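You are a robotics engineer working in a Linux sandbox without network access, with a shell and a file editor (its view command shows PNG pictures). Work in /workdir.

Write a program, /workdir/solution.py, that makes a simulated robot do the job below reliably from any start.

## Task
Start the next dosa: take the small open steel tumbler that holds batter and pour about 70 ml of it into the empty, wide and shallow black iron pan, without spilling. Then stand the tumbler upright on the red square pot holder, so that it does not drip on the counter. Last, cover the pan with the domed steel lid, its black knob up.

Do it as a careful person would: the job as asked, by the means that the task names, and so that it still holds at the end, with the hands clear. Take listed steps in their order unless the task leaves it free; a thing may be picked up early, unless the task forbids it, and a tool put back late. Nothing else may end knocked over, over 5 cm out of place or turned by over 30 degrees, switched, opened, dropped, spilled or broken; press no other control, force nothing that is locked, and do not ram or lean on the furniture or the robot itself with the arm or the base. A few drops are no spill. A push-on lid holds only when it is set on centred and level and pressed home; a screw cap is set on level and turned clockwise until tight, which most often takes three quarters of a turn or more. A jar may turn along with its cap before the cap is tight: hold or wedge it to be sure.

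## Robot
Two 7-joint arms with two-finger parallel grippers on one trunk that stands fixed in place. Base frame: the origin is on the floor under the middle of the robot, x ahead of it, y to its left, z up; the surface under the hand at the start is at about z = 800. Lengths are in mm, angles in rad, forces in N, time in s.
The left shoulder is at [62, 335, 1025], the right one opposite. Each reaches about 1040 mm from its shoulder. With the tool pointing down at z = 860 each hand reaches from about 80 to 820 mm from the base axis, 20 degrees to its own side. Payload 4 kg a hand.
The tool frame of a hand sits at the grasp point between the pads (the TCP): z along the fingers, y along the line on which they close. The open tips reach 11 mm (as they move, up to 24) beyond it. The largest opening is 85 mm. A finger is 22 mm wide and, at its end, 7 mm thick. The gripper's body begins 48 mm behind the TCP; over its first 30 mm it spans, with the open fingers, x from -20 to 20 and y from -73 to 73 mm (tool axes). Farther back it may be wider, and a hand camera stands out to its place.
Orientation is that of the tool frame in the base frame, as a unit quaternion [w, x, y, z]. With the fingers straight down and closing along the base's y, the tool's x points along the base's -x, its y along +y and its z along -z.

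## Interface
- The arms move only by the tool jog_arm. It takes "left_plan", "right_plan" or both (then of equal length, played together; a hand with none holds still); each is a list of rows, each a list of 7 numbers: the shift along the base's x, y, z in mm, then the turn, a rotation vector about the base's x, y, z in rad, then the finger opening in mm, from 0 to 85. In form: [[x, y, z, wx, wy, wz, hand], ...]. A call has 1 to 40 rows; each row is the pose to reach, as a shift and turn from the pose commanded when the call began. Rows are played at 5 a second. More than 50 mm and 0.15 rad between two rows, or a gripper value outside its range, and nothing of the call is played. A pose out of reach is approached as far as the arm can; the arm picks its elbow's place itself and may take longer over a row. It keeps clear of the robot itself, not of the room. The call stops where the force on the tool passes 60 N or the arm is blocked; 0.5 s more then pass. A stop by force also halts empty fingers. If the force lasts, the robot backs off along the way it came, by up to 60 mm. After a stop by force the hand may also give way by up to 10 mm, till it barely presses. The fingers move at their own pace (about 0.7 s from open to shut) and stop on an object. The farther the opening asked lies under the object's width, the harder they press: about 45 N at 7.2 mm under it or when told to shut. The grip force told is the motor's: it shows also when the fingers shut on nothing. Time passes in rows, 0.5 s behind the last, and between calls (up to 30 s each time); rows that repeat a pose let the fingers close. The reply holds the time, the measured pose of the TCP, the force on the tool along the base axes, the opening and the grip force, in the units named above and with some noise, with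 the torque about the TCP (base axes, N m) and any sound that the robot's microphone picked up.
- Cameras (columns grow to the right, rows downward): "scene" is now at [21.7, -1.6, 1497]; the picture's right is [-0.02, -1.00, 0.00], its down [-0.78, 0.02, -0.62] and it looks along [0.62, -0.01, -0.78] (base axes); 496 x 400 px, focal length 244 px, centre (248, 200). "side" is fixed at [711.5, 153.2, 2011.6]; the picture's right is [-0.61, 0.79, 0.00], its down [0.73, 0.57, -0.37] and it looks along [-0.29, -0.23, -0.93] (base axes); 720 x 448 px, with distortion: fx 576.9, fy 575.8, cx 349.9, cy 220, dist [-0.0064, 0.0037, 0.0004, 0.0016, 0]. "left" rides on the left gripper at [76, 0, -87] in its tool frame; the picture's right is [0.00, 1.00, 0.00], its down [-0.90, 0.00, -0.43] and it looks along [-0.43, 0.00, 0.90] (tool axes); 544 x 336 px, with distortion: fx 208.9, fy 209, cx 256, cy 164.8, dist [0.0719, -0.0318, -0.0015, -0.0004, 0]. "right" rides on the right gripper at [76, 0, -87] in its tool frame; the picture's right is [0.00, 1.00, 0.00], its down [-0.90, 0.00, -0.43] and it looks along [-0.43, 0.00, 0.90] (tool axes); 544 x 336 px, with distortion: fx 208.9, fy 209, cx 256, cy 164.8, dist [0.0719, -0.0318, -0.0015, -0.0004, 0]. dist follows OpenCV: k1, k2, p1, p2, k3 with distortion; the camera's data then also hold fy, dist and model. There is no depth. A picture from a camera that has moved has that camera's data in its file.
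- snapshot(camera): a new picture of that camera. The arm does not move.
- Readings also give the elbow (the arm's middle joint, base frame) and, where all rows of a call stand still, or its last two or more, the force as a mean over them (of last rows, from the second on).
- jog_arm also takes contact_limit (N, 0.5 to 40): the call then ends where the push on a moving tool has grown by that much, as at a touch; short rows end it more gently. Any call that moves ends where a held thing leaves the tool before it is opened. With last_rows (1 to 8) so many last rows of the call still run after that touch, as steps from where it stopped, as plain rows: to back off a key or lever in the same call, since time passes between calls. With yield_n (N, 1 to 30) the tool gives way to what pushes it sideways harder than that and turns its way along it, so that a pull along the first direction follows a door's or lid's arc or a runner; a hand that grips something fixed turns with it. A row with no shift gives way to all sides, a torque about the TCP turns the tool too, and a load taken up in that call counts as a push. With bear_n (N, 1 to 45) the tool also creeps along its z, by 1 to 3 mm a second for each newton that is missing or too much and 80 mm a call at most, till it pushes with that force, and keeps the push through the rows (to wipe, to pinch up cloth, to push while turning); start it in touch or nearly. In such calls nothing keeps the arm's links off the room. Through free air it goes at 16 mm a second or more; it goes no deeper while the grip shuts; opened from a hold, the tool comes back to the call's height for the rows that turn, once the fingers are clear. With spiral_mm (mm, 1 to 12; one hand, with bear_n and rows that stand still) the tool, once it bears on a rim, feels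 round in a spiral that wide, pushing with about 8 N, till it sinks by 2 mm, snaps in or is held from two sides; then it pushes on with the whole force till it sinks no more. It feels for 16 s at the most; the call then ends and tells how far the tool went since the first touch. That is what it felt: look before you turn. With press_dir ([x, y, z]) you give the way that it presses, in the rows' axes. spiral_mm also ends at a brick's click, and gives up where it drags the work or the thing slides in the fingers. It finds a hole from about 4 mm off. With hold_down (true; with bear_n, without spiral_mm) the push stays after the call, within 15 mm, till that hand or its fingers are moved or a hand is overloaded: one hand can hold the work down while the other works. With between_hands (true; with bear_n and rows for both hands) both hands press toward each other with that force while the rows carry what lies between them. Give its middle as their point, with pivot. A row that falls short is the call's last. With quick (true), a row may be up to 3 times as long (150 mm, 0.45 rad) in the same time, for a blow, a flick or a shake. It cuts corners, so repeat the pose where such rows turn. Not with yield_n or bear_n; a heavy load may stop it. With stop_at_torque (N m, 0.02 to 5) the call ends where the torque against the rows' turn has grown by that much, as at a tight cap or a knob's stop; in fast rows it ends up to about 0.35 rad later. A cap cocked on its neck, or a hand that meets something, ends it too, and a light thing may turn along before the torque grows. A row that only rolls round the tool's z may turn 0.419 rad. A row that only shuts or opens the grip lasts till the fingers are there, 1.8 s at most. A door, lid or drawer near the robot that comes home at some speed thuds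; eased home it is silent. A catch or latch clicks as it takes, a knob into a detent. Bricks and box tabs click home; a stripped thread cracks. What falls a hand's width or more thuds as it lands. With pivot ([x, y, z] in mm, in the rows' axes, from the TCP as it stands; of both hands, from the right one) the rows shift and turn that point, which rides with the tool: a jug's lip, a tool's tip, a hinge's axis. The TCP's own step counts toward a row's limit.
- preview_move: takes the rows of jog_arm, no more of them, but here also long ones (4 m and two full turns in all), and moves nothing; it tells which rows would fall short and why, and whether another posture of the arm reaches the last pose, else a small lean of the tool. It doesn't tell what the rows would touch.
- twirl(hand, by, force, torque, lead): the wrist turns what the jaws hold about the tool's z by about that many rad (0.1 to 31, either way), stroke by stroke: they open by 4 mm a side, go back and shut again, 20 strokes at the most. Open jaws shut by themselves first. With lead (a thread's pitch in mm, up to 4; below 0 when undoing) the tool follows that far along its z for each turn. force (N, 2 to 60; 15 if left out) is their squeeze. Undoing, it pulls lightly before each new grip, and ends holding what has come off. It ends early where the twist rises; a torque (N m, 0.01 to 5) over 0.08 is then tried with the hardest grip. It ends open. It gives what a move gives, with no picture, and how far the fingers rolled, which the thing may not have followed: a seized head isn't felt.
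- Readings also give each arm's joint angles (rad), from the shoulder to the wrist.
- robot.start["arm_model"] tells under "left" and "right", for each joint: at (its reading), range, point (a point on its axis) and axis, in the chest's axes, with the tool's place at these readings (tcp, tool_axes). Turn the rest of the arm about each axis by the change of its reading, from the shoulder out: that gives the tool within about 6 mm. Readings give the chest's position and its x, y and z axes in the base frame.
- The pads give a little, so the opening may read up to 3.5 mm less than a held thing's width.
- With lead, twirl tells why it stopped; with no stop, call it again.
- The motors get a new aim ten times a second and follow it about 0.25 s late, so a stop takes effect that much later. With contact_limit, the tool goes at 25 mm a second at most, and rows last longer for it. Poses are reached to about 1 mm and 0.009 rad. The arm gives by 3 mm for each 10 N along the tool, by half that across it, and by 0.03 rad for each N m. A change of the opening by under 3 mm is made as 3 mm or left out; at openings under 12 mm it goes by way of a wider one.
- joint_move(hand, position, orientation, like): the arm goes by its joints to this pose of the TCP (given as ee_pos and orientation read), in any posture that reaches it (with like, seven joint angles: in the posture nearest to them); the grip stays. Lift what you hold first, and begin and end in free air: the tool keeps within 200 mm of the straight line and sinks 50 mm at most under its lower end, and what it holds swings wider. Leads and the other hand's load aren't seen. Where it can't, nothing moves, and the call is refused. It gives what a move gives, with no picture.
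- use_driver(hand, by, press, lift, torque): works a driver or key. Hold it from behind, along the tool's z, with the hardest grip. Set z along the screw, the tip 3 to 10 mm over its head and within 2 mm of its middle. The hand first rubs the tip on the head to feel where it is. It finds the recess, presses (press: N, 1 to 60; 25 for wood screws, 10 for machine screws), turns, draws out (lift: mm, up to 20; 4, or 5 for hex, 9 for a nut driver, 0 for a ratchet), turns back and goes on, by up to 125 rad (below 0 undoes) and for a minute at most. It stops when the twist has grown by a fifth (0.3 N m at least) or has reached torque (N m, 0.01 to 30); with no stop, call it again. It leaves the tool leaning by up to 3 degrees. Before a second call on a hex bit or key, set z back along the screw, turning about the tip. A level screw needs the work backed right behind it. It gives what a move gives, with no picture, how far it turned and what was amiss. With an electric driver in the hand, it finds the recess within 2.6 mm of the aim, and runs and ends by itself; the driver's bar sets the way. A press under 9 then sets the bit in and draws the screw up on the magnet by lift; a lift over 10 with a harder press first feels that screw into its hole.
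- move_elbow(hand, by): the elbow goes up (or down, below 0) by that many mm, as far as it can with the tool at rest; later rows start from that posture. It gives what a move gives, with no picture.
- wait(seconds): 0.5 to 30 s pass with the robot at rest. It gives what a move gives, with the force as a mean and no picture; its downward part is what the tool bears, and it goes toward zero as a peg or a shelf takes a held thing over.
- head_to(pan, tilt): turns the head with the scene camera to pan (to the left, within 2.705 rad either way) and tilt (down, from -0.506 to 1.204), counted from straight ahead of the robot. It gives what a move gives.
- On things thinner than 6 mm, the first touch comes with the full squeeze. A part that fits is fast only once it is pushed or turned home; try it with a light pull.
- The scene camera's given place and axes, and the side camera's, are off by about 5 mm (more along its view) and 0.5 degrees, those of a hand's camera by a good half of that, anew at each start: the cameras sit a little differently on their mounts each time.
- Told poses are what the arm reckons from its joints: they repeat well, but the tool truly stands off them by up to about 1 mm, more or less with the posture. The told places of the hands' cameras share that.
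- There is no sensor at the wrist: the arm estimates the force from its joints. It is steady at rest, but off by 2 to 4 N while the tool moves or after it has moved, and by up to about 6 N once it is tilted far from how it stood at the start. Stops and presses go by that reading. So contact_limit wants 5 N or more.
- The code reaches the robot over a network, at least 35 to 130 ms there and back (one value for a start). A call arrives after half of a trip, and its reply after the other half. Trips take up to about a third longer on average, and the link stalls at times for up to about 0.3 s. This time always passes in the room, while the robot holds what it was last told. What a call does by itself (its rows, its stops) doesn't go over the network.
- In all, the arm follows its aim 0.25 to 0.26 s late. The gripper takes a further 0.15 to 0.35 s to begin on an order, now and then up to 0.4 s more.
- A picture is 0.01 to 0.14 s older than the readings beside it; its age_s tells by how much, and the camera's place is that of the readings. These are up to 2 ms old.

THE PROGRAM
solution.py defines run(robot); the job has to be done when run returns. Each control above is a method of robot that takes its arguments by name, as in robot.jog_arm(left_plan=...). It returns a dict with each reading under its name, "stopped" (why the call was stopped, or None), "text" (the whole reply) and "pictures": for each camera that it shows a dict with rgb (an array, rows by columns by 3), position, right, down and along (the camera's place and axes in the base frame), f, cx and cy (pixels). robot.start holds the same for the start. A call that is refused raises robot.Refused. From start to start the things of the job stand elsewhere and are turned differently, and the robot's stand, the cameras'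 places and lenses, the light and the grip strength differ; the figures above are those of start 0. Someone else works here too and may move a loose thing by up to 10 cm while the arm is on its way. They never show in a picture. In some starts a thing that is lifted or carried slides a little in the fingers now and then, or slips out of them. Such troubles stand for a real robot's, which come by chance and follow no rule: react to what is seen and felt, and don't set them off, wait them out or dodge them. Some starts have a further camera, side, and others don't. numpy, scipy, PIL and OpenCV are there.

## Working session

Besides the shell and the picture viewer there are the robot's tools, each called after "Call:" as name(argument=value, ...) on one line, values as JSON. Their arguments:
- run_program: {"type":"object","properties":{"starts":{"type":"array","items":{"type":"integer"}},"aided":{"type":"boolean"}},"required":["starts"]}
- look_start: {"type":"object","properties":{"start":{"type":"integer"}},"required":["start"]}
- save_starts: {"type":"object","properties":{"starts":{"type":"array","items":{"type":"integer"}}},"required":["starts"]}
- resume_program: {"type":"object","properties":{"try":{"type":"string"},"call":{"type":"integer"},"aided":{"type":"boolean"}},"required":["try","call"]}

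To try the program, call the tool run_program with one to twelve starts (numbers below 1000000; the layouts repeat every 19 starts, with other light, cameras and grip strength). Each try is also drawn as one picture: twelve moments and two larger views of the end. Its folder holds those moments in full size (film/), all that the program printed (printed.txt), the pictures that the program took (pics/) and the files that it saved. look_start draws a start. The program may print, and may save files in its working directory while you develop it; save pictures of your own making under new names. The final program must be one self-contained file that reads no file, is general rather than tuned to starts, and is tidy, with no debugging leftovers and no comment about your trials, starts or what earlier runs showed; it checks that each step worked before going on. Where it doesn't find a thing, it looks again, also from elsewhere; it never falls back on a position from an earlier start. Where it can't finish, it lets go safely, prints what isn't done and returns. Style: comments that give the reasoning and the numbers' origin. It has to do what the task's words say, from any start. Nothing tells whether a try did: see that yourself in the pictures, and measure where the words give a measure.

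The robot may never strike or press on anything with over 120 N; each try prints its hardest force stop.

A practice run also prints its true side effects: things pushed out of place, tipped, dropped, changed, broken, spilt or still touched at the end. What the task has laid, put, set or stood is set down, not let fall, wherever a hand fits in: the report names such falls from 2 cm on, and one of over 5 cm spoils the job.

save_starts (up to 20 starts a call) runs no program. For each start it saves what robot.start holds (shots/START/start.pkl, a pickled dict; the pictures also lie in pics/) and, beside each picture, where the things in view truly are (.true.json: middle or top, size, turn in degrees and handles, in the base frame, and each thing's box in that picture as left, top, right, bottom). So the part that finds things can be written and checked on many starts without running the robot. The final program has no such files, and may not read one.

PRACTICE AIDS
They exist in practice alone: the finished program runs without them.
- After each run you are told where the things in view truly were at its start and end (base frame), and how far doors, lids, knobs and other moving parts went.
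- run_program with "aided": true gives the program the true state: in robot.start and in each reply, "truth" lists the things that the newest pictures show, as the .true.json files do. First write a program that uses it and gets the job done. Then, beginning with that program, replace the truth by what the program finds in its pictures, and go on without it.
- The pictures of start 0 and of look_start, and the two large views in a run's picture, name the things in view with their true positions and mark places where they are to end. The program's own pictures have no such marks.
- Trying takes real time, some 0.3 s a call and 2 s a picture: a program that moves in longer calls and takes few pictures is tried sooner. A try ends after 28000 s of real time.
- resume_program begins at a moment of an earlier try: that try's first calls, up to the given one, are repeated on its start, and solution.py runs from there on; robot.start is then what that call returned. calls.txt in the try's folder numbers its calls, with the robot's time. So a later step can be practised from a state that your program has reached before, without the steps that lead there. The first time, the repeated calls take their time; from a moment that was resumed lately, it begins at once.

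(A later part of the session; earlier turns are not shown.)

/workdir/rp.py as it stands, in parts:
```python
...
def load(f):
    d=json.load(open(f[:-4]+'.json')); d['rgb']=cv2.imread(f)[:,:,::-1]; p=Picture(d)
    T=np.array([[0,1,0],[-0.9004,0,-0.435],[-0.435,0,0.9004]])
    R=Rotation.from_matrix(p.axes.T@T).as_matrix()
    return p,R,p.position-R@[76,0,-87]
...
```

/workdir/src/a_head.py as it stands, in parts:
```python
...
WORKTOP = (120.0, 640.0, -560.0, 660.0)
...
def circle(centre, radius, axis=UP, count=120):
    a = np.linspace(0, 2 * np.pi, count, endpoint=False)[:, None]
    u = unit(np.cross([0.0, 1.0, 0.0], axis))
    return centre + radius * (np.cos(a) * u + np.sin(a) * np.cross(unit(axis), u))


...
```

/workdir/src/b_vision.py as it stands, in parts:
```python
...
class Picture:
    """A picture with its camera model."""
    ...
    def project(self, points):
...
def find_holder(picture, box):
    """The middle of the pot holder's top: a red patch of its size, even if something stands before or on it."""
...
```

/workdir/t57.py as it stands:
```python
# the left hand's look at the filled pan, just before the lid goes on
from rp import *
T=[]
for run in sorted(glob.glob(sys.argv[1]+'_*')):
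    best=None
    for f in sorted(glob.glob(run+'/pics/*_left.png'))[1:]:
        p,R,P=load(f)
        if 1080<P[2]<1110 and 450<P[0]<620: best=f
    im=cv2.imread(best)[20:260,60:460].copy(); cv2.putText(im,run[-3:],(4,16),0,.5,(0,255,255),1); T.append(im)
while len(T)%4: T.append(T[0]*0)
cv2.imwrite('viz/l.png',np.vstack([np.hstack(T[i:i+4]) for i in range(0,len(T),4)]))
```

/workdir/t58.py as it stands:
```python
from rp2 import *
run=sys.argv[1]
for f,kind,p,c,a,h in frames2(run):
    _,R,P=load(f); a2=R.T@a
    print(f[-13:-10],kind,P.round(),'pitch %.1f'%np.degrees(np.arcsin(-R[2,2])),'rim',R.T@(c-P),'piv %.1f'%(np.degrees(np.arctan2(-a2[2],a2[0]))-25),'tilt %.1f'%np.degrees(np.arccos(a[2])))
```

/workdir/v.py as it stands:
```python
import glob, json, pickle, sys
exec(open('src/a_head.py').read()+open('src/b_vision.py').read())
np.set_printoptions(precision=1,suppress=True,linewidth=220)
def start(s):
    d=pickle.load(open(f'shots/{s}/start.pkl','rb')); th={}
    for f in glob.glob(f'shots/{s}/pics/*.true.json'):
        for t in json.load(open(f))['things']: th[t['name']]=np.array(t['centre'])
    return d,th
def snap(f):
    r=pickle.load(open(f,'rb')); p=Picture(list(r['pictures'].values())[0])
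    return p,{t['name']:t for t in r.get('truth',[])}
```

Call:
run_program(starts=[210,211,212,213,214,215,216,217,218,219])

```text
start 210: the program ran to its end; ended at 299 s after 163 calls; force stops 0; side effects: none; picture: runs/044_start210/film.png
truly, at the start (base frame, mm): steel tumbler middle [378.0, 98.0, 848.0], turned 4.0 degrees; iron dosa pan middle [779.0, -29.0, 954.0], turned -101.0 degrees; pot holder middle [458.0, 341.0, 806.0], turned -47.0 degrees; steel pan lid middle [322.0, -83.0, 832.0], turned 92.0 degrees; dinner plate middle [650.0, 178.0, 922.0], turned -90.0 degrees; ragi dosa middle [651.0, 181.0, 916.0], its own corners [[620.0, 271.0, 917.0], [558.0, 170.0, 911.0], [661.0, 87.0, 914.0], [745.0, 182.0, 916.0]], 100% lying open; right burner knob middle [588.0, -25.0, 881.0], turned to 0.0 degrees (shut 0.0, open 170.0); left burner knob middle [588.0, 433.0, 881.0], turned to 0.0 degrees (shut 0.0, open 170.0); oil spoon middle [565.0, -250.0, 807.0], turned 82.0 degrees
truly, at the end (base frame, mm): steel tumbler middle [460.0, 350.0, 858.0], turned -17.0 degrees; iron dosa pan middle [779.0, -29.0, 954.0], turned -101.0 degrees; pot holder middle [458.0, 340.0, 806.0], turned -47.0 degrees; steel pan lid middle [780.0, -30.0, 993.0], turned 164.0 degrees
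truly, parts that move: right burner knob turns from 0 (shut) to 170 (open) degrees: 0 at the start, 0 to 0 on the way, 0 at the end; left burner knob turns from 0 (shut) to 170 (open) degrees: 0 at the start, 0 to 0 on the way, 0 at the end; middle burner knob turns from 0 (shut) to 170 (open) degrees: 0 at the start, 0 to 0 on the way, 0 at the end; left pot cupboard door turns from 0 (shut) to 108 (open) degrees: 0 at the start, 0 to 0 on the way, 0 at the end
Trying again, since the tumbler had slid in the fingers and needs a new grip.
Poured about 69 ml.
Trying again, since the pot holder has been moved.
Done: the batter is poured, the tumbler stands on the pot holder and the pan is covered.

start 211: the program ran to its end; ended at 226 s after 117 calls; force stops 0; side effects: none; picture: runs/044_start211/film.png
truly, at the start (base frame, mm): steel tumbler middle [323.0, -60.0, 848.0], turned -1.0 degrees; iron dosa pan middle [779.0, -129.0, 954.0], turned -101.0 degrees; pot holder middle [351.0, 310.0, 806.0], turned 30.0 degrees; steel pan lid middle [291.0, -309.0, 832.0], turned -90.0 degrees; dinner plate middle [650.0, 78.0, 922.0], turned -90.0 degrees; ragi dosa middle [651.0, 81.0, 916.0], its own corners [[620.0, 171.0, 917.0], [557.0, 70.0, 911.0], [661.0, -13.0, 914.0], [745.0, 82.0, 916.0]], 100% lying open; right burner knob middle [588.0, -125.0, 881.0], turned to 0.0 degrees (shut 0.0, open 170.0); tongs middle [515.0, -425.0, 815.0], turned -87.0 degrees; oil spoon middle [565.0, -350.0, 807.0], turned 82.0 degrees; lid middle [721.0, -413.0, 940.0], turned -72.0 degrees; paprika jar middle [690.0, -545.0, 1045.0], turned 180.0 degrees; wooden spatula middle [686.0, -344.0, 869.0], turned -178.0 degrees; left burner knob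 middle [588.0, 333.0, 881.0], turned to 0.0 degrees (shut 0.0, open 170.0)
truly, at the end (base frame, mm): steel tumbler middle [357.0, 310.0, 859.0], turned -38.0 degrees; iron dosa pan middle [779.0, -129.0, 954.0], turned -101.0 degrees; pot holder middle [352.0, 310.0, 806.0], turned 30.0 degrees; steel pan lid middle [779.0, -130.0, 993.0], turned -39.0 degrees; lid middle [690.0, -545.0, 1079.0], turned 180.0 degrees; paprika jar middle [690.0, -545.0, 1045.0], turned 180.0 degrees
truly, parts that move: right burner knob turns from 0 (shut) to 170 (open) degrees: 0 at the start, 0 to 0 on the way, 0 at the end; left burner knob turns from 0 (shut) to 170 (open) degrees: 0 at the start, 0 to 0 on the way, 0 at the end; middle burner knob turns from 0 (shut) to 170 (open) degrees: 0 at the start, 0 to 0 on the way, 0 at the end; left pot cupboard door turns from 0 (shut) to 108 (open) degrees: 0 at the start, 0 to 0 on the way, 0 at the end; right pot cupboard door turns from 0 (shut) to 108 (open) degrees: 0 at the start, 0 to 0 on the way, 0 at the end
Poured about 71 ml.
Done: the batter is poured, the tumbler stands on the pot holder and the pan is covered.

start 212: the program ran to its end; ended at 215 s after 120 calls; force stops 0; side effects: none; picture: runs/044_start212/film.png
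truly, at the start (base frame, mm): steel tumbler middle [486.0, 77.0, 848.0], turned 151.0 degrees; iron dosa pan middle [829.0, -79.0, 954.0], turned -101.0 degrees; pot holder middle [455.0, 282.0, 806.0], turned -40.0 degrees; steel pan lid middle [400.0, -253.0, 832.0], turned 1.0 degrees; middle burner knob middle [638.0, 157.0, 881.0], turned to 0.0 degrees (shut 0.0, open 170.0)
truly, at the end (base frame, mm): steel tumbler middle [445.0, 268.0, 858.0], turned 139.0 degrees; iron dosa pan middle [829.0, -79.0, 954.0], turned -101.0 degrees; pot holder middle [455.0, 282.0, 806.0], turned -40.0 degrees; steel pan lid middle [831.0, -79.0, 993.0], turned 46.0 degrees
truly, parts that move: middle burner knob turns from 0 (shut) to 170 (open) degrees: 0 at the start, 0 to 0 on the way, 0 at the end; right burner knob turns from 0 (shut) to 170 (open) degrees: 0 at the start, 0 to 0 on the way, 0 at the end; left burner knob turns from 0 (shut) to 170 (open) degrees: 0 at the start, 0 to 0 on the way, 0 at the end; right pot cupboard door turns from 0 (shut) to 108 (open) degrees: 0 at the start, 0 to 0 on the way, 0 at the end
Poured about 70 ml.
Done: the batter is poured, the tumbler stands on the pot holder and the pan is covered.

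start 213: the program ran to its end; ended at 216 s after 117 calls; force stops 0; side effects: none; picture: runs/044_start213/film.png
truly, at the start (base frame, mm): steel tumbler middle [416.0, -30.0, 848.0], turned -70.0 degrees; iron dosa pan middle [779.0, -79.0, 954.0], turned -101.0 degrees; pot holder middle [399.0, 425.0, 806.0], turned -121.0 degrees; steel pan lid middle [349.0, -290.0, 832.0], turned 179.0 degrees; right burner knob middle [588.0, -75.0, 881.0], turned to 0.0 degrees (shut 0.0, open 170.0); dinner plate middle [650.0, 128.0, 922.0], turned -90.0 degrees; ragi dosa middle [651.0, 131.0, 916.0], its own corners [[620.0, 221.0, 917.0], [557.0, 120.0, 911.0], [661.0, 37.0, 914.0], [745.0, 132.0, 916.0]], 100% lying open
truly, at the end (base frame, mm): steel tumbler middle [397.0, 429.0, 858.0], turned -88.0 degrees; iron dosa pan middle [779.0, -79.0, 954.0], turned -101.0 degrees; pot holder middle [399.0, 425.0, 806.0], turned -121.0 degrees; steel pan lid middle [779.0, -80.0, 993.0], turned -137.0 degrees; lid middle [690.0, -495.0, 1079.0], turned 180.0 degrees
truly, parts that move: right burner knob turns from 0 (shut) to 170 (open) degrees: 0 at the start, 0 to 0 on the way, 0 at the end; middle burner knob turns from 0 (shut) to 170 (open) degrees: 0 at the start, 0 to 0 on the way, 0 at the end; left burner knob turns from 0 (shut) to 170 (open) degrees: 0 at the start, 0 to 0 on the way, 0 at the end; left pot cupboard door turns from 0 (shut) to 108 (open) degrees: 0 at the start, 0 to 0 on the way, 0 at the end; right pot cupboard door turns from 0 (shut) to 108 (open) degrees: 0 at the start, 0 to 0 on the way, 0 at the end
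Poured about 70 ml.
Done: the batter is poured, the tumbler stands on the pot holder and the pan is covered.

start 214: the program ran to its end; ended at 218 s after 117 calls; force stops 0; side effects: none; picture: runs/044_start214/film.png
truly, at the start (base frame, mm): steel tumbler middle [454.0, 161.0, 848.0], turned 112.0 degrees; iron dosa pan middle [829.0, -29.0, 954.0], turned -101.0 degrees; pot holder middle [396.0, 472.0, 806.0], turned -82.0 degrees; steel pan lid middle [344.0, -69.0, 832.0], turned 175.0 degrees; right burner knob middle [638.0, -24.0, 881.0], turned to 0.0 degrees (shut 0.0, open 170.0); middle burner knob middle [638.0, 207.0, 881.0], turned to 0.0 degrees (shut 0.0, open 170.0); left burner knob middle [638.0, 433.0, 881.0], turned to 0.0 degrees (shut 0.0, open 170.0); dinner plate middle [699.0, 178.0, 922.0], turned -90.0 degrees; ragi dosa middle [701.0, 181.0, 916.0], its own corners [[670.0, 271.0, 917.0], [607.0, 170.0, 911.0], [711.0, 87.0, 914.0], [795.0, 182.0, 916.0]], 100% lying open
truly, at the end (base frame, mm): steel tumbler middle [383.0, 475.0, 858.0], turned 102.0 degrees; iron dosa pan middle [829.0, -29.0, 954.0], turned -101.0 degrees; pot holder middle [396.0, 471.0, 806.0], turned -82.0 degrees; steel pan lid middle [827.0, -29.0, 993.0], turned -114.0 degrees
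truly, parts that move: right burner knob turns from 0 (shut) to 170 (open) degrees: 0 at the start, 0 to 0 on the way, 0 at the end; middle burner knob turns from 0 (shut) to 170 (open) degrees: 0 at the start, 0 to 0 on the way, 0 at the end; left burner knob turns from 0 (shut) to 170 (open) degrees: 0 at the start, 0 to 0 on the way, 0 at the end; left pot cupboard door turns from 0 (shut) to 108 (open) degrees: 0 at the start, 0 to 0 on the way, 0 at the end
Poured about 70 ml.
Done: the batter is poured, the tumbler stands on the pot holder and the pan is covered.

start 215: the program ran to its end; ended at 214 s after 121 calls; force stops 0; side effects: none; picture: runs/044_start215/film.png
truly, at the start (base frame, mm): steel tumbler middle [354.0, -15.0, 848.0], turned -4.0 degrees; iron dosa pan middle [829.0, -79.0, 954.0], turned -101.0 degrees; pot holder middle [329.0, 291.0, 806.0], turned 2.0 degrees; steel pan lid middle [348.0, -304.0, 832.0], turned -8.0 degrees; dinner plate middle [699.0, 128.0, 922.0], turned -90.0 degrees; ragi dosa middle [701.0, 131.0, 916.0], its own corners [[670.0, 221.0, 917.0], [607.0, 120.0, 911.0], [711.0, 37.0, 914.0], [795.0, 132.0, 916.0]], 100% lying open; right burner knob middle [638.0, -74.0, 881.0], turned to 0.0 degrees (shut 0.0, open 170.0)
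truly, at the end (base frame, mm): steel tumbler middle [329.0, 280.0, 858.0], turned -13.0 degrees; iron dosa pan middle [829.0, -79.0, 954.0], turned -101.0 degrees; pot holder middle [329.0, 290.0, 806.0], turned 2.0 degrees; steel pan lid middle [830.0, -80.0, 993.0], turned 29.0 degrees
truly, parts that move: right burner knob turns from 0 (shut) to 170 (open) degrees: 0 at the start, 0 to 0 on the way, 0 at the end; middle burner knob turns from 0 (shut) to 170 (open) degrees: 0 at the start, 0 to 0 on the way, 0 at the end; left pot cupboard door turns from 0 (shut) to 108 (open) degrees: 0 at the start, 0 to 0 on the way, 0 at the end; left burner knob turns from 0 (shut) to 170 (open) degrees: 0 at the start, 0 to 0 on the way, 0 at the end; right pot cupboard door turns from 0 (shut) to 108 (open) degrees: 0 at the start, 0 to 0 on the way, 0 at the end
Poured about 69 ml.
Done: the batter is poured, the tumbler stands on the pot holder and the pan is covered.

start 216: the program ran to its end; ended at 216 s after 117 calls; force stops 0; side effects: none; picture: runs/044_start216/film.png
truly, at the start (base frame, mm): steel tumbler middle [333.0, 92.0, 848.0], turned -2.0 degrees; iron dosa pan middle [779.0, -129.0, 954.0], turned -101.0 degrees; pot holder middle [426.0, 302.0, 806.0], turned -88.0 degrees; steel pan lid middle [335.0, -320.0, 832.0], turned -95.0 degrees; right burner knob middle [588.0, -124.0, 881.0], turned to 0.0 degrees (shut 0.0, open 170.0); dinner plate middle [649.0, 78.0, 922.0], turned -90.0 degrees; ragi dosa middle [651.0, 81.0, 916.0], its own corners [[620.0, 171.0, 917.0], [557.0, 70.0, 911.0], [661.0, -13.0, 914.0], [745.0, 82.0, 916.0]], 100% lying open; left burner knob middle [588.0, 333.0, 881.0], turned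 to 0.0 degrees (shut 0.0, open 170.0)
truly, at the end (base frame, mm): steel tumbler middle [413.0, 300.0, 858.0], turned -38.0 degrees; iron dosa pan middle [779.0, -129.0, 954.0], turned -101.0 degrees; pot holder middle [426.0, 302.0, 806.0], turned -87.0 degrees; steel pan lid middle [781.0, -129.0, 993.0], turned -60.0 degrees; lid middle [690.0, -545.0, 1079.0], turned 180.0 degrees; paprika jar middle [690.0, -545.0, 1045.0], turned 180.0 degrees
truly, parts that move: right burner knob turns from 0 (shut) to 170 (open) degrees: 0 at the start, 0 to 0 on the way, 0 at the end; left burner knob turns from 0 (shut) to 170 (open) degrees: 0 at the start, 0 to 0 on the way, 0 at the end; middle burner knob turns from 0 (shut) to 170 (open) degrees: 0 at the start, 0 to 0 on the way, 0 at the end; right pot cupboard door turns from 0 (shut) to 108 (open) degrees: 0 at the start, 0 to 0 on the way, 0 at the end
Poured about 70 ml.
Done: the batter is poured, the tumbler stands on the pot holder and the pan is covered.

start 217: the program ran to its end; ended at 216 s after 117 calls; force stops 0; side effects: none; picture: runs/044_start217/film.png
truly, at the start (base frame, mm): steel tumbler middle [380.0, 20.0, 848.0], turned -139.0 degrees; iron dosa pan middle [829.0, -129.0, 954.0], turned -101.0 degrees; pot holder middle [463.0, 373.0, 806.0], turned 141.0 degrees; steel pan lid middle [364.0, -360.0, 832.0], turned 159.0 degrees; right burner knob middle [638.0, -125.0, 881.0], turned to 0.0 degrees (shut 0.0, open 170.0); middle burner knob middle [638.0, 107.0, 881.0], turned to 0.0 degrees (shut 0.0, open 170.0); oil spoon middle [615.0, -350.0, 807.0], turned 82.0 degrees; tongs middle [565.0, -425.0, 815.0], turned -87.0 degrees; dinner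 plate middle [700.0, 78.0, 922.0], turned -90.0 degrees; ragi dosa middle [701.0, 80.0, 916.0], its own corners [[670.0, 171.0, 917.0], [607.0, 70.0, 911.0], [711.0, -13.0, 914.0], [795.0, 82.0, 916.0]], 100% lying open
truly, at the end (base frame, mm): steel tumbler middle [477.0, 382.0, 858.0], turned -172.0 degrees; iron dosa pan middle [829.0, -129.0, 954.0], turned -101.0 degrees; pot holder middle [463.0, 373.0, 806.0], turned 141.0 degrees; steel pan lid middle [831.0, -130.0, 993.0], turned -166.0 degrees
truly, parts that move: right burner knob turns from 0 (shut) to 170 (open) degrees: 0 at the start, 0 to 0 on the way, 0 at the end; middle burner knob turns from 0 (shut) to 170 (open) degrees: 0 at the start, 0 to 0 on the way, 0 at the end; left burner knob turns from 0 (shut) to 170 (open) degrees: 0 at the start, 0 to 0 on the way, 0 at the end; left pot cupboard door turns from 0 (shut) to 108 (open) degrees: 0 at the start, 0 to 0 on the way, 0 at the end; right pot cupboard door turns from 0 (shut) to 108 (open) degrees: 0 at the start, 0 to 0 on the way, 0 at the end
Poured about 71 ml.
Done: the batter is poured, the tumbler stands on the pot holder and the pan is covered.

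start 218: the program ran to its end; ended at 213 s after 119 calls; force stops 0; side effects: none; picture: runs/044_start218/film.png
truly, at the start (base frame, mm): steel tumbler middle [346.0, -61.0, 848.0], turned 20.0 degrees; iron dosa pan middle [829.0, -79.0, 954.0], turned -101.0 degrees; pot holder middle [352.0, 203.0, 806.0], turned 175.0 degrees; steel pan lid middle [356.0, -272.0, 832.0], turned -175.0 degrees; middle burner knob middle [638.0, 157.0, 881.0], turned to 0.0 degrees (shut 0.0, open 170.0); dinner plate middle [700.0, 128.0, 922.0], turned -90.0 degrees; ragi dosa middle [701.0, 130.0, 916.0], its own corners [[670.0, 221.0, 917.0], [607.0, 120.0, 911.0], [711.0, 37.0, 914.0], [795.0, 132.0, 916.0]], 100% lying open
truly, at the end (base frame, mm): steel tumbler middle [355.0, 209.0, 858.0], turned 11.0 degrees; iron dosa pan middle [829.0, -79.0, 954.0], turned -101.0 degrees; pot holder middle [352.0, 202.0, 806.0], turned 175.0 degrees; steel pan lid middle [829.0, -80.0, 993.0], turned -128.0 degrees
truly, parts that move: middle burner knob turns from 0 (shut) to 170 (open) degrees: 0 at the start, 0 to 0 on the way, 0 at the end; right burner knob turns from 0 (shut) to 170 (open) degrees: 0 at the start, 0 to 0 on the way, 0 at the end; left pot cupboard door turns from 0 (shut) to 108 (open) degrees: 0 at the start, 0 to 0 on the way, 0 at the end; left burner knob turns from 0 (shut) to 170 (open) degrees: 0 at the start, 0 to 0 on the way, 0 at the end; right pot cupboard door turns from 0 (shut) to 108 (open) degrees: 0 at the start, 0 to 0 on the way, 0 at the end
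Poured about 70 ml.
Done: the batter is poured, the tumbler stands on the pot holder and the pan is covered.

start 219: the program ran to its end; ended at 320 s after 175 calls; force stops 0; side effects: none; picture: runs/044_start219/film.png
truly, at the start (base frame, mm): steel tumbler middle [236.0, 47.0, 848.0], turned -164.0 degrees; iron dosa pan middle [779.0, -79.0, 954.0], turned -101.0 degrees; pot holder middle [316.0, 372.0, 806.0], turned -5.0 degrees; steel pan lid middle [336.0, -154.0, 832.0], turned -82.0 degrees; dinner plate middle [650.0, 128.0, 922.0], turned -90.0 degrees; ragi dosa middle [651.0, 131.0, 916.0], its own corners [[620.0, 221.0, 917.0], [557.0, 120.0, 911.0], [661.0, 37.0, 914.0], [745.0, 132.0, 916.0]], 100% lying open; left burner knob middle [588.0, 383.0, 881.0], turned to 0.0 degrees (shut 0.0, open 170.0); right burner knob middle [588.0, -75.0, 881.0], turned to 0.0 degrees (shut 0.0, open 170.0); oil spoon middle [565.0, -300.0, 807.0], turned 82.0 degrees
truly, at the end (base frame, mm): steel tumbler middle [323.0, 368.0, 859.0], turned 147.0 degrees; iron dosa pan middle [779.0, -79.0, 954.0], turned -101.0 degrees; pot holder middle [316.0, 371.0, 806.0], turned -5.0 degrees; steel pan lid middle [779.0, -79.0, 993.0], turned -18.0 degrees; lid middle [690.0, -495.0, 1079.0], turned 180.0 degrees
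truly, parts that move: left burner knob turns from 0 (shut) to 170 (open) degrees: 0 at the start, 0 to 0 on the way, 0 at the end; right burner knob turns from 0 (shut) to 170 (open) degrees: 0 at the start, 0 to 0 on the way, 0 at the end; middle burner knob turns from 0 (shut) to 170 (open) degrees: 0 at the start, 0 to 0 on the way, 0 at the end; left pot cupboard door turns from 0 (shut) to 108 (open) degrees: 0 at the start, 0 to 0 on the way, 0 at the end
Trying again, since the tumbler had slid in the fingers and needs a new grip.
Poured about 70 ml.
Gripping the lid anew, since it slid in the fingers.
Done: the batter is poured, the tumbler stands on the pot holder and the pan is covered.
```

```bash
cd /workdir && python3 drips.py viz/drips.png runs/044_* >/dev/null; OMP_NUM_THREADS=1 python3 rp2.py runs/044_start* | cut -c1-260; python3 t57.py runs/044 | tail -3; cat > t72.py <<'E'
from rp import *
import cv2, json
fs=[f for f in sorted(glob.glob('runs/044_start210/pics/*_scene.png')) if '/000_' not in f]
ims=[]
for f in fs:
    j=json.load(open(f[:-4]+'.json')); j['rgb']=cv2.imread(f)[...,::-1]; p=Picture(j)
    c=find_holder(p,WORKTOP); print(f[-13:],c,p.axes[2])
    im=p.rgb[...,::-1].astype(np.uint8).copy()
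    if c is not None: cv2.circle(im,tuple(map(int,p.project(c))),2,(255,255,0),-1)
    cv2.putText(im,f[-13:-10],(5,15),0,.5,(0,255,255)); ims.append(im)
ims=ims[4:12]; ims+=[ims[0]*0]*(8-len(ims))
cv2.imwrite('viz/s210.png',np.vstack([np.hstack(ims[:4]),np.hstack(ims[4:8])]))
E
python3 t72.py
```

```text
210 | g h22 115 | r h17 113/122 v0.34 | tilt 38.4 | g h22 116 | r h22 116/118 v0.60 | tilt 69.5 | r h22 52/54 v0.60 | tilt 71.7 | r h28 47/46 v0.53
211 | g h19 98 | r h19 96/84 v0.61 | tilt 74.2 | r h19 32/37 v0.61 | tilt 76.9 | r h19 22/28 v0.61
212 | g h22 117 | r h23 115/119 v0.60 | tilt 69.4 | r h23 54/55 v0.60 | tilt 71.7 | r h23 45/48 v0.60
213 | g h21 116 | r h22 115/116 v0.59 | tilt 69.5 | r h22 50/54 v0.59 | tilt 71.5 | r h22 43/46 v0.59
214 | g h29 129 | r h30 128/129 v0.58 | tilt 66.7 | r h29 67/69 v0.58 | tilt 68.9 | r h29 57/58 v0.58
215 | g h21 132 | r h21 147/131 v0.59 | tilt 65.8 | r h21 72/71 v0.59 | tilt 67.7 | r h20 64/65 v0.59
216 | g h26 122 | r h26 119/121 v0.57 | tilt 68.4 | r h26 55/58 v0.57 | tilt 70.3 | r h26 47/51 v0.57
217 | g h22 131 | r h22 130/131 v0.59 | tilt 65.7 | r h22 68/70 v0.60 | tilt 68.0 | r h22 59/60 v0.60
218 | g h27 100 | r h27 99/100 v0.59 | tilt 73.8 | r h27 39/39 v0.59 | tilt 76.8 | r h27 29/31 v0.59
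219 | g h29 113 | r h26 109/114 v0.35 | g h29 113 | r h34 113/116 v0.49 | tilt 70.8 | r h34 48/51 v0.49 | tilt 73.1 | r h34 37/46 v0.49
006_scene.png [460.8 351.7 811. ] [ 0.6  0.  -0.8]
007_scene.png [461.  351.5 811. ] [ 0.6  0.  -0.8]
056_scene.png [460.9 351.5 811. ] [ 0.6  0.  -0.8]
057_scene.png [461.3 351.3 811. ] [ 0.6  0.  -0.8]
132_scene.png [460.7 351.5 811. ] [ 0.6  0.  -0.8]
134_scene.png [460.8 351.4 811. ] [ 0.6  0.  -0.8]
136_scene.png [439.8 352.3 811. ] [ 0.6  0.  -0.8]
141_scene.png [460.8 351.5 811. ] [ 0.6  0.  -0.8]
143_scene.png [460.7 351.4 811. ] [ 0.6  0.  -0.8]
145_scene.png None [ 0.6  0.  -0.8]
161_scene.png [460.7 350.6 811. ] [ 0.6  0.  -0.8]
193_scene.png [460.8 350.9 811. ] [ 0.6  0.  -0.8]
```

View /workdir/viz/s210.png

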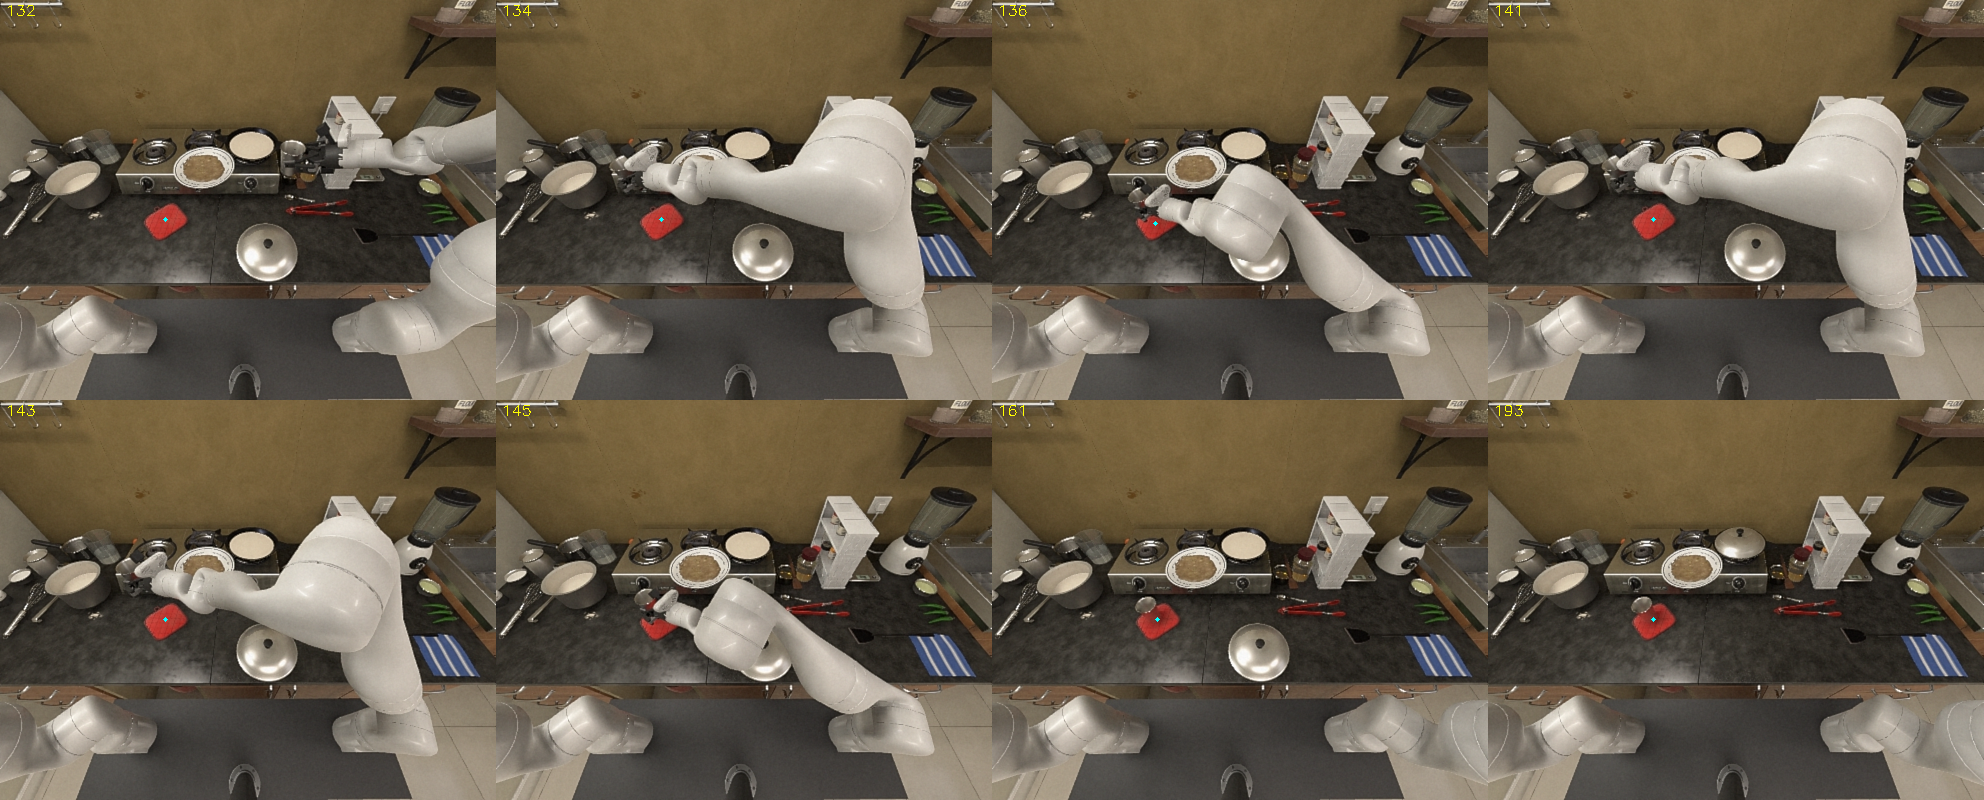

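View /workdir/viz/drips.png

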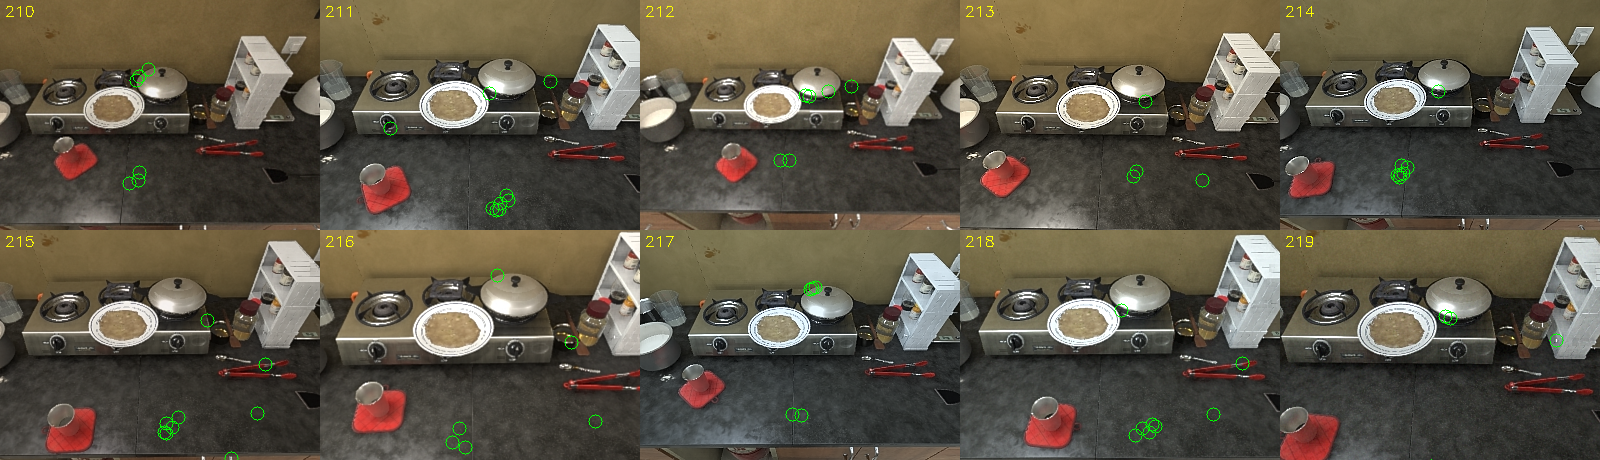

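View /workdir/viz/l.png

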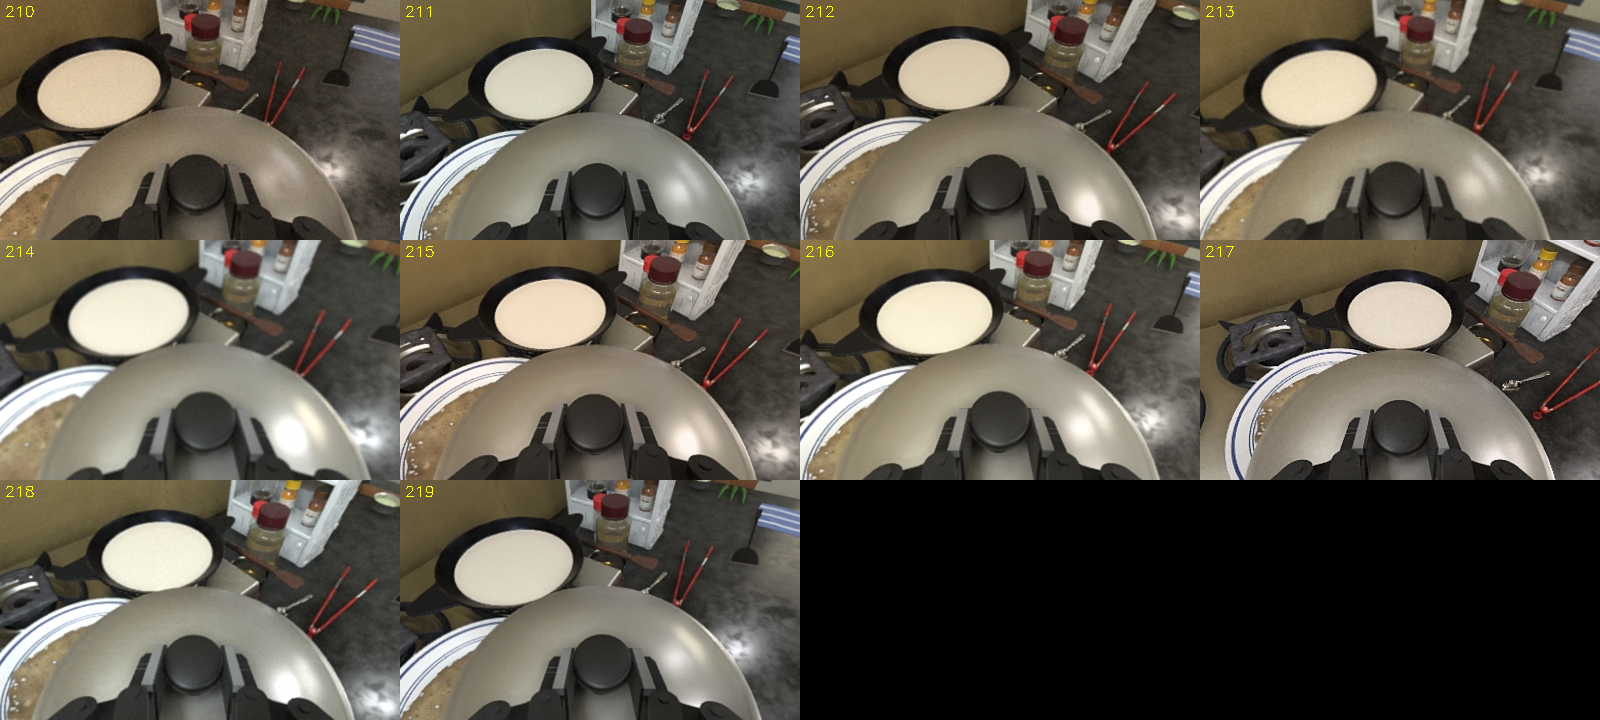

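```bash
cd /workdir && python3 t58.py runs/044_start210 | head -14
```

```text
021 grasp [377.  97. 872.] pitch 24.8 rim [20.7 -1.1 -6.6] piv -0.2 tilt 0.0
023 tilt [ 376.   97. 1078.] pitch 24.8 rim [13.4 -1.3 -0.6] piv -13.2 tilt 13.1
026 tilt [ 508. -204. 1117.] pitch 11.8 rim [14.3 -1.3 -0.4] piv -13.2 tilt 0.3
028 tilt [ 501. -148. 1118.] pitch 12.0 rim [14.4 -1.4 -0.4] piv -13.2 tilt 0.3
033 read [ 779.  -72. 1062.] pitch 11.6 rim [17.3 -1.2 -0.4] piv -13.2 tilt 0.1
040 tilt [378.  96. 923.] pitch 11.9 rim [21.5 -1.3 -0.6] piv -13.2 tilt 0.3
044 tilt [379.  94. 873.] pitch 13.2 rim [21.5 -1.2 -0.7] piv -13.2 tilt 1.4
066 tilt [378.  32. 899.] pitch 25.1 rim [53.5 -2.7  8.4] piv -38.3 tilt 38.4
068 tilt [377.  91. 871.] pitch 24.5 rim [48.7 -3.  16.8] piv -38.3 tilt 37.8
071 grasp [378.  91. 871.] pitch 24.5 rim [21.3 -1.2 -5.7] piv -0.5 tilt 0.0
073 tilt [ 377.   92. 1078.] pitch 24.5 rim [21.7 -1.3 -5.9] piv -0.5 tilt 0.1
076 tilt [ 505. -149. 1109.] pitch 24.6 rim [21.6 -1.4 -6. ] piv -0.5 tilt 0.2
081 read [ 772.  -75. 1053.] pitch 24.6 rim [21.7 -1.3 -6.1] piv -0.5 tilt 0.3
084 tilt [ 772.  -78. 1050.] pitch 38.0 rim [21.5 -1.3 -5.8] piv -0.5 tilt 48.9
```

```bash
cd /workdir && cmp solution.py old/final_v6.py && wc -l solution.py && grep -n "def stand_tumbler" -A 95 src/e_job.py
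```

```text
1097 solution.py
285:    def stand_tumbler(self):
286-        hand = self.right
287-        self.take_tumbler()
288-        holder = self.search_worktop(hand, "pot holder", lambda picture: find_holder(picture, WORKTOP))
289-        heading = hand.heading_for(holder, TUMBLER.pitch, back=TUMBLER.way_in[0][0])
290-        for foot in (CARRY_Z, HOLDER_TOP + 45):
291-            hand.carry(flat(holder) + (foot + TUMBLER_HEIGHT) * UP, heading)
292-            seen = find_holder(self.head_view(), WORKTOP)
293-            if seen is not None and np.linalg.norm(seen - holder) > 20:
294-                raise Failed("the pot holder has been moved")
295-        self.set_down(hand, holder + TUMBLER_HEIGHT * UP, heading)
296-        if not self.tumbler_stands(hand.look(), holder):
297-            raise Failed("the tumbler doesn't stand well on the pot holder")
298-
299-    @staticmethod
300-    def tumbler_stands(picture, holder):
301-        """Within 40 mm of the holder's middle, the whole foot is on it. Only an upright tumbler is found at all."""
302-        rim = find_tumbler(picture, around(holder, 60), HOLDER_TOP)
303-        seen = find_holder(picture, around(holder, 100))
304-        return rim is not None and np.linalg.norm(flat(rim - (holder if seen is None else seen))) < 40
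305-
306-    def take_lid(self):
307-        """If the knob uses up a third of the pads already in being lifted, a new grip is safer than the long way."""
308-        hand = self.left
309-        self.grasp(hand, LID, self.locate(hand, LID), COUNTER_Z)
310-        gripped = hand.rim
311-        hand.lift()
312-        if np.linalg.norm(hand.rim - gripped) > 6:
313-            print("Gripping the lid anew, since it slid in the fingers.")
314-            self.put_back(hand)
315-            self.grasp(hand, LID, self.taken_from[0], COUNTER_Z)
316-
317-    def lid_sits(self, picture):
318-        """Off centre, the lid dips into the pan by 0.7 degrees a mm, so a level lid is a centred one.
319-
320-        One that dips far has a part of its rim sunk in the batter, and fits badly.
321-        """
322-        lid = find_lid(picture, around(self.pan, 30), LID_SEAT_Z)
323-        if lid is None:
324-            return False
325-        _, axis, share = fit_ring(picture, lid, LID_RIM, lean_doubt=0.03, with_knob=True)
326-        return share > 0.72 and axis @ UP > np.cos(rad(5))
327-
328-    def cover_pan(self):
329-        hand = self.left
330-        if self.lid_carried and not hand.load:
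331-            picture = hand.look_at(self.pan)
332-            if self.lid_sits(picture):
333-                return
334-            askew = ASKEW_LID.find(picture, around(self.pan, 100), LID_SEAT_Z)
335-            if askew is not None:
336-                self.grasp(hand, ASKEW_LID, askew, LID_SEAT_Z)
337-        if not hand.load:
338-            self.take_lid()
339-        self.lid_carried = True
340-        hand.lift()
341-        pan = flat(self.locate_pan(hand, find_filled_pan))
342-        hand.check_load()
343-        heading = hand.heading_for(pan, LID.pitch)
344-        hand.carry(pan + (CARRY_Z + LID_RIM_HEIGHT) * UP, heading)
345-        self.set_down(hand, pan + (LID_SEAT_Z + LID_RIM_HEIGHT) * UP, heading)
346-        if not self.lid_sits(hand.look()):
347-            raise Failed("the lid doesn't sit well on the pan")
348-
349-    def tumbler_still_stands(self):
350-        self.left.go_to("park")
351-        self.right.go_to("park")
352-        holders = ((picture, find_holder(picture, WORKTOP)) for picture in self.head_views())
353-        return any(holder is not None and self.tumbler_stands(picture, holder) for picture, holder in holders)
354-
355-    def clear_hands(self):
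356-        """Parks both arms. The tumbler was left alone for a while, so it is looked at once more."""
357-        if self.right.load or not self.tumbler_still_stands():
358-            self.stand_tumbler()
359-            self.right.go_to("park")
360-
361-    # ------------------------------------------------------------------ mishaps
362-
363-    def persist(self, step):
364-        """Each step begins from whatever is in the hands and to be seen, so it can simply be done again."""
365-        blocks = 0
366-        for tries_left in reversed(range(TRIES)):
367-            try:
368-                self.left.rise()
369-                self.right.rise()
370-                return step()
371-            except (Failed, self.robot.Refused) as why:
372-                blocks += isinstance(why, Blocked)
373-                if not tries_left or blocks > 1:        # what stops an arm twice won't give way
374-                    raise
375-                print(f"Trying again, since {why}.")
376-
377-    def let_go(self):
378-        """Puts what is still held back where it was taken, by touch alone, and gets the hands clear."""
379-        for hand in (self.left, self.right):
380-            try:
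```

```bash
cd /workdir && grep -n "^def \|^class \|^    def " solution.py | head -150
```

```text
43:class Failed(Exception):
47:def turn(rotvec):
51:def turn_between(a, b):
56:def unit(v):
60:def compass(angle):
64:def flat(v):
68:def circle(centre, radius, axis=UP, count=120):
74:def around(point, reach):
83:class Picture:
86:    def __init__(self, data):
93:    def project(self, points):
104:    def shows(self, pixels, margin=2):
108:    def slide_to(self, points, z):
113:    def sample(self, pixels):
117:    def colours(self, points):
122:    def brightness(self, points):
126:    def sharpness(self, blur, cap):
132:    def alignment(self):
145:    def from_above(self, box, z, step):
153:    def across(self, outline, reach):
164:def ring_candidates(picture, box, z, radius, count=6):
191:def edge_points(picture, outline, reach):
202:def fit_ring(picture, centre, radius, axis=UP, lean_doubt=1e-4, with_knob=False):
210:    def outlines(p):
215:    def misses(p):
227:def find_ring(picture, box, z, radius, least, looks_right):
239:def find_tumbler(picture, box, stand, least=0.6):
241:    def looks_right(centre):
248:def find_lid(picture, box, stand, least=0.4):
250:    def looks_right(centre):
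257:def find_lid_by_knob(picture, box, stand):
270:def pan_shades(picture, rim):
276:def find_pan(picture, box):
282:    def looks_right(rim):
288:def find_filled_pan(picture, box):
293:    def looks_right(dosa):
302:def find_holder(picture, box):
319:def refit_held(picture, radius, last, guesses, with_knob=False):
327:def find_held_tumbler(picture, rim, axis, grasp_point, pads):
345:def find_held_lid(picture, rim, axis, _, pads):
379:def inner_radius(level):
383:def volume_at(level):
387:def tilt_that_leaves(volume):
397:def level_on_far_wall(picture, rim, axis):
415:def batter_edge(picture, rim, axis, level, shift=(0, 0)):
422:def level_by_outline(picture, rim, axis):
424:    def outline(p):
427:    def clarity(level):
431:    def misses(p):
469:class Blocked(Failed):
473:class Unseen(Failed):
477:def tilted(heading, pitch):
484:def eased(rows):
489:class Hand:
492:    def __init__(self, robot, name):
505:    def note(self, reply):
514:    def check_at(self, position, orientation):
519:    def look(self):
522:    def wait(self, seconds):
525:    def play(self, poses, **options):
531:    def follow(self, poses):
535:    def move(self, position, orientation=None, speed=180.0, spin=0.4):
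546:    def grip(self, opening):
551:    def lower(self, depth):
567:    def release(self):
576:    def pose_at(self, angles):
584:    def posture_for(self, position, orientation):
598:    def swing(self, angles):
606:    def go_to(self, place):
617:    def rise(self):
628:    def heading_for(self, target, pitch, back=0.0):
639:    def pose_for(self, rim, heading, tip=np.eye(3)):
651:    def carry(self, rim, heading, speed=150.0):
654:    def look_at(self, spot):
665:    def check_load(self):
677:    def lift(self):
688:    def load_rim(self):
691:    def load_axis(self):
694:    def heading(self):
711:class Thing:
723:    def grasp_point(self, rim, heading, stand_off):
740:class Spout:
743:    def __init__(self, hand, pan):
749:    def approach(self):
754:    def pose(self, tilt):
761:    def tip(self, tilt, rate):
766:    def steady(self):
773:    def pour(self, brink, tilt):
788:class Job:
789:    def __init__(self, robot):
801:    def head_view(self):
804:    def head_views(self):
810:    def hand_views(hand, box):
815:    def search(name, find, *views):
823:    def search_worktop(self, hand, name, find):
826:    def locate_pan(self, hand, find):
838:    def locate(self, hand, thing):
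849:    def close_in(self, hand, thing, rim, stand):
875:    def grasp(self, hand, thing, rim, stand):
890:    def set_down(self, hand, rim, heading):
907:    def carry_back(self, hand):
914:    def put_back(self, hand):
920:    def take_tumbler(self):
933:    def batter_left(self, spout):
941:    def check_tumbler_grip(self, picture, rim, axis):
957:    def pour(self):
976:    def check_batter_in_pan(self):
981:    def stand_tumbler(self):
996:    def tumbler_stands(picture, holder):
1002:    def take_lid(self):
1013:    def lid_sits(self, picture):
1024:    def cover_pan(self):
1045:    def tumbler_still_stands(self):
1051:    def clear_hands(self):
1059:    def persist(self, step):
1073:    def let_go(self):
1086:def run(robot):
```

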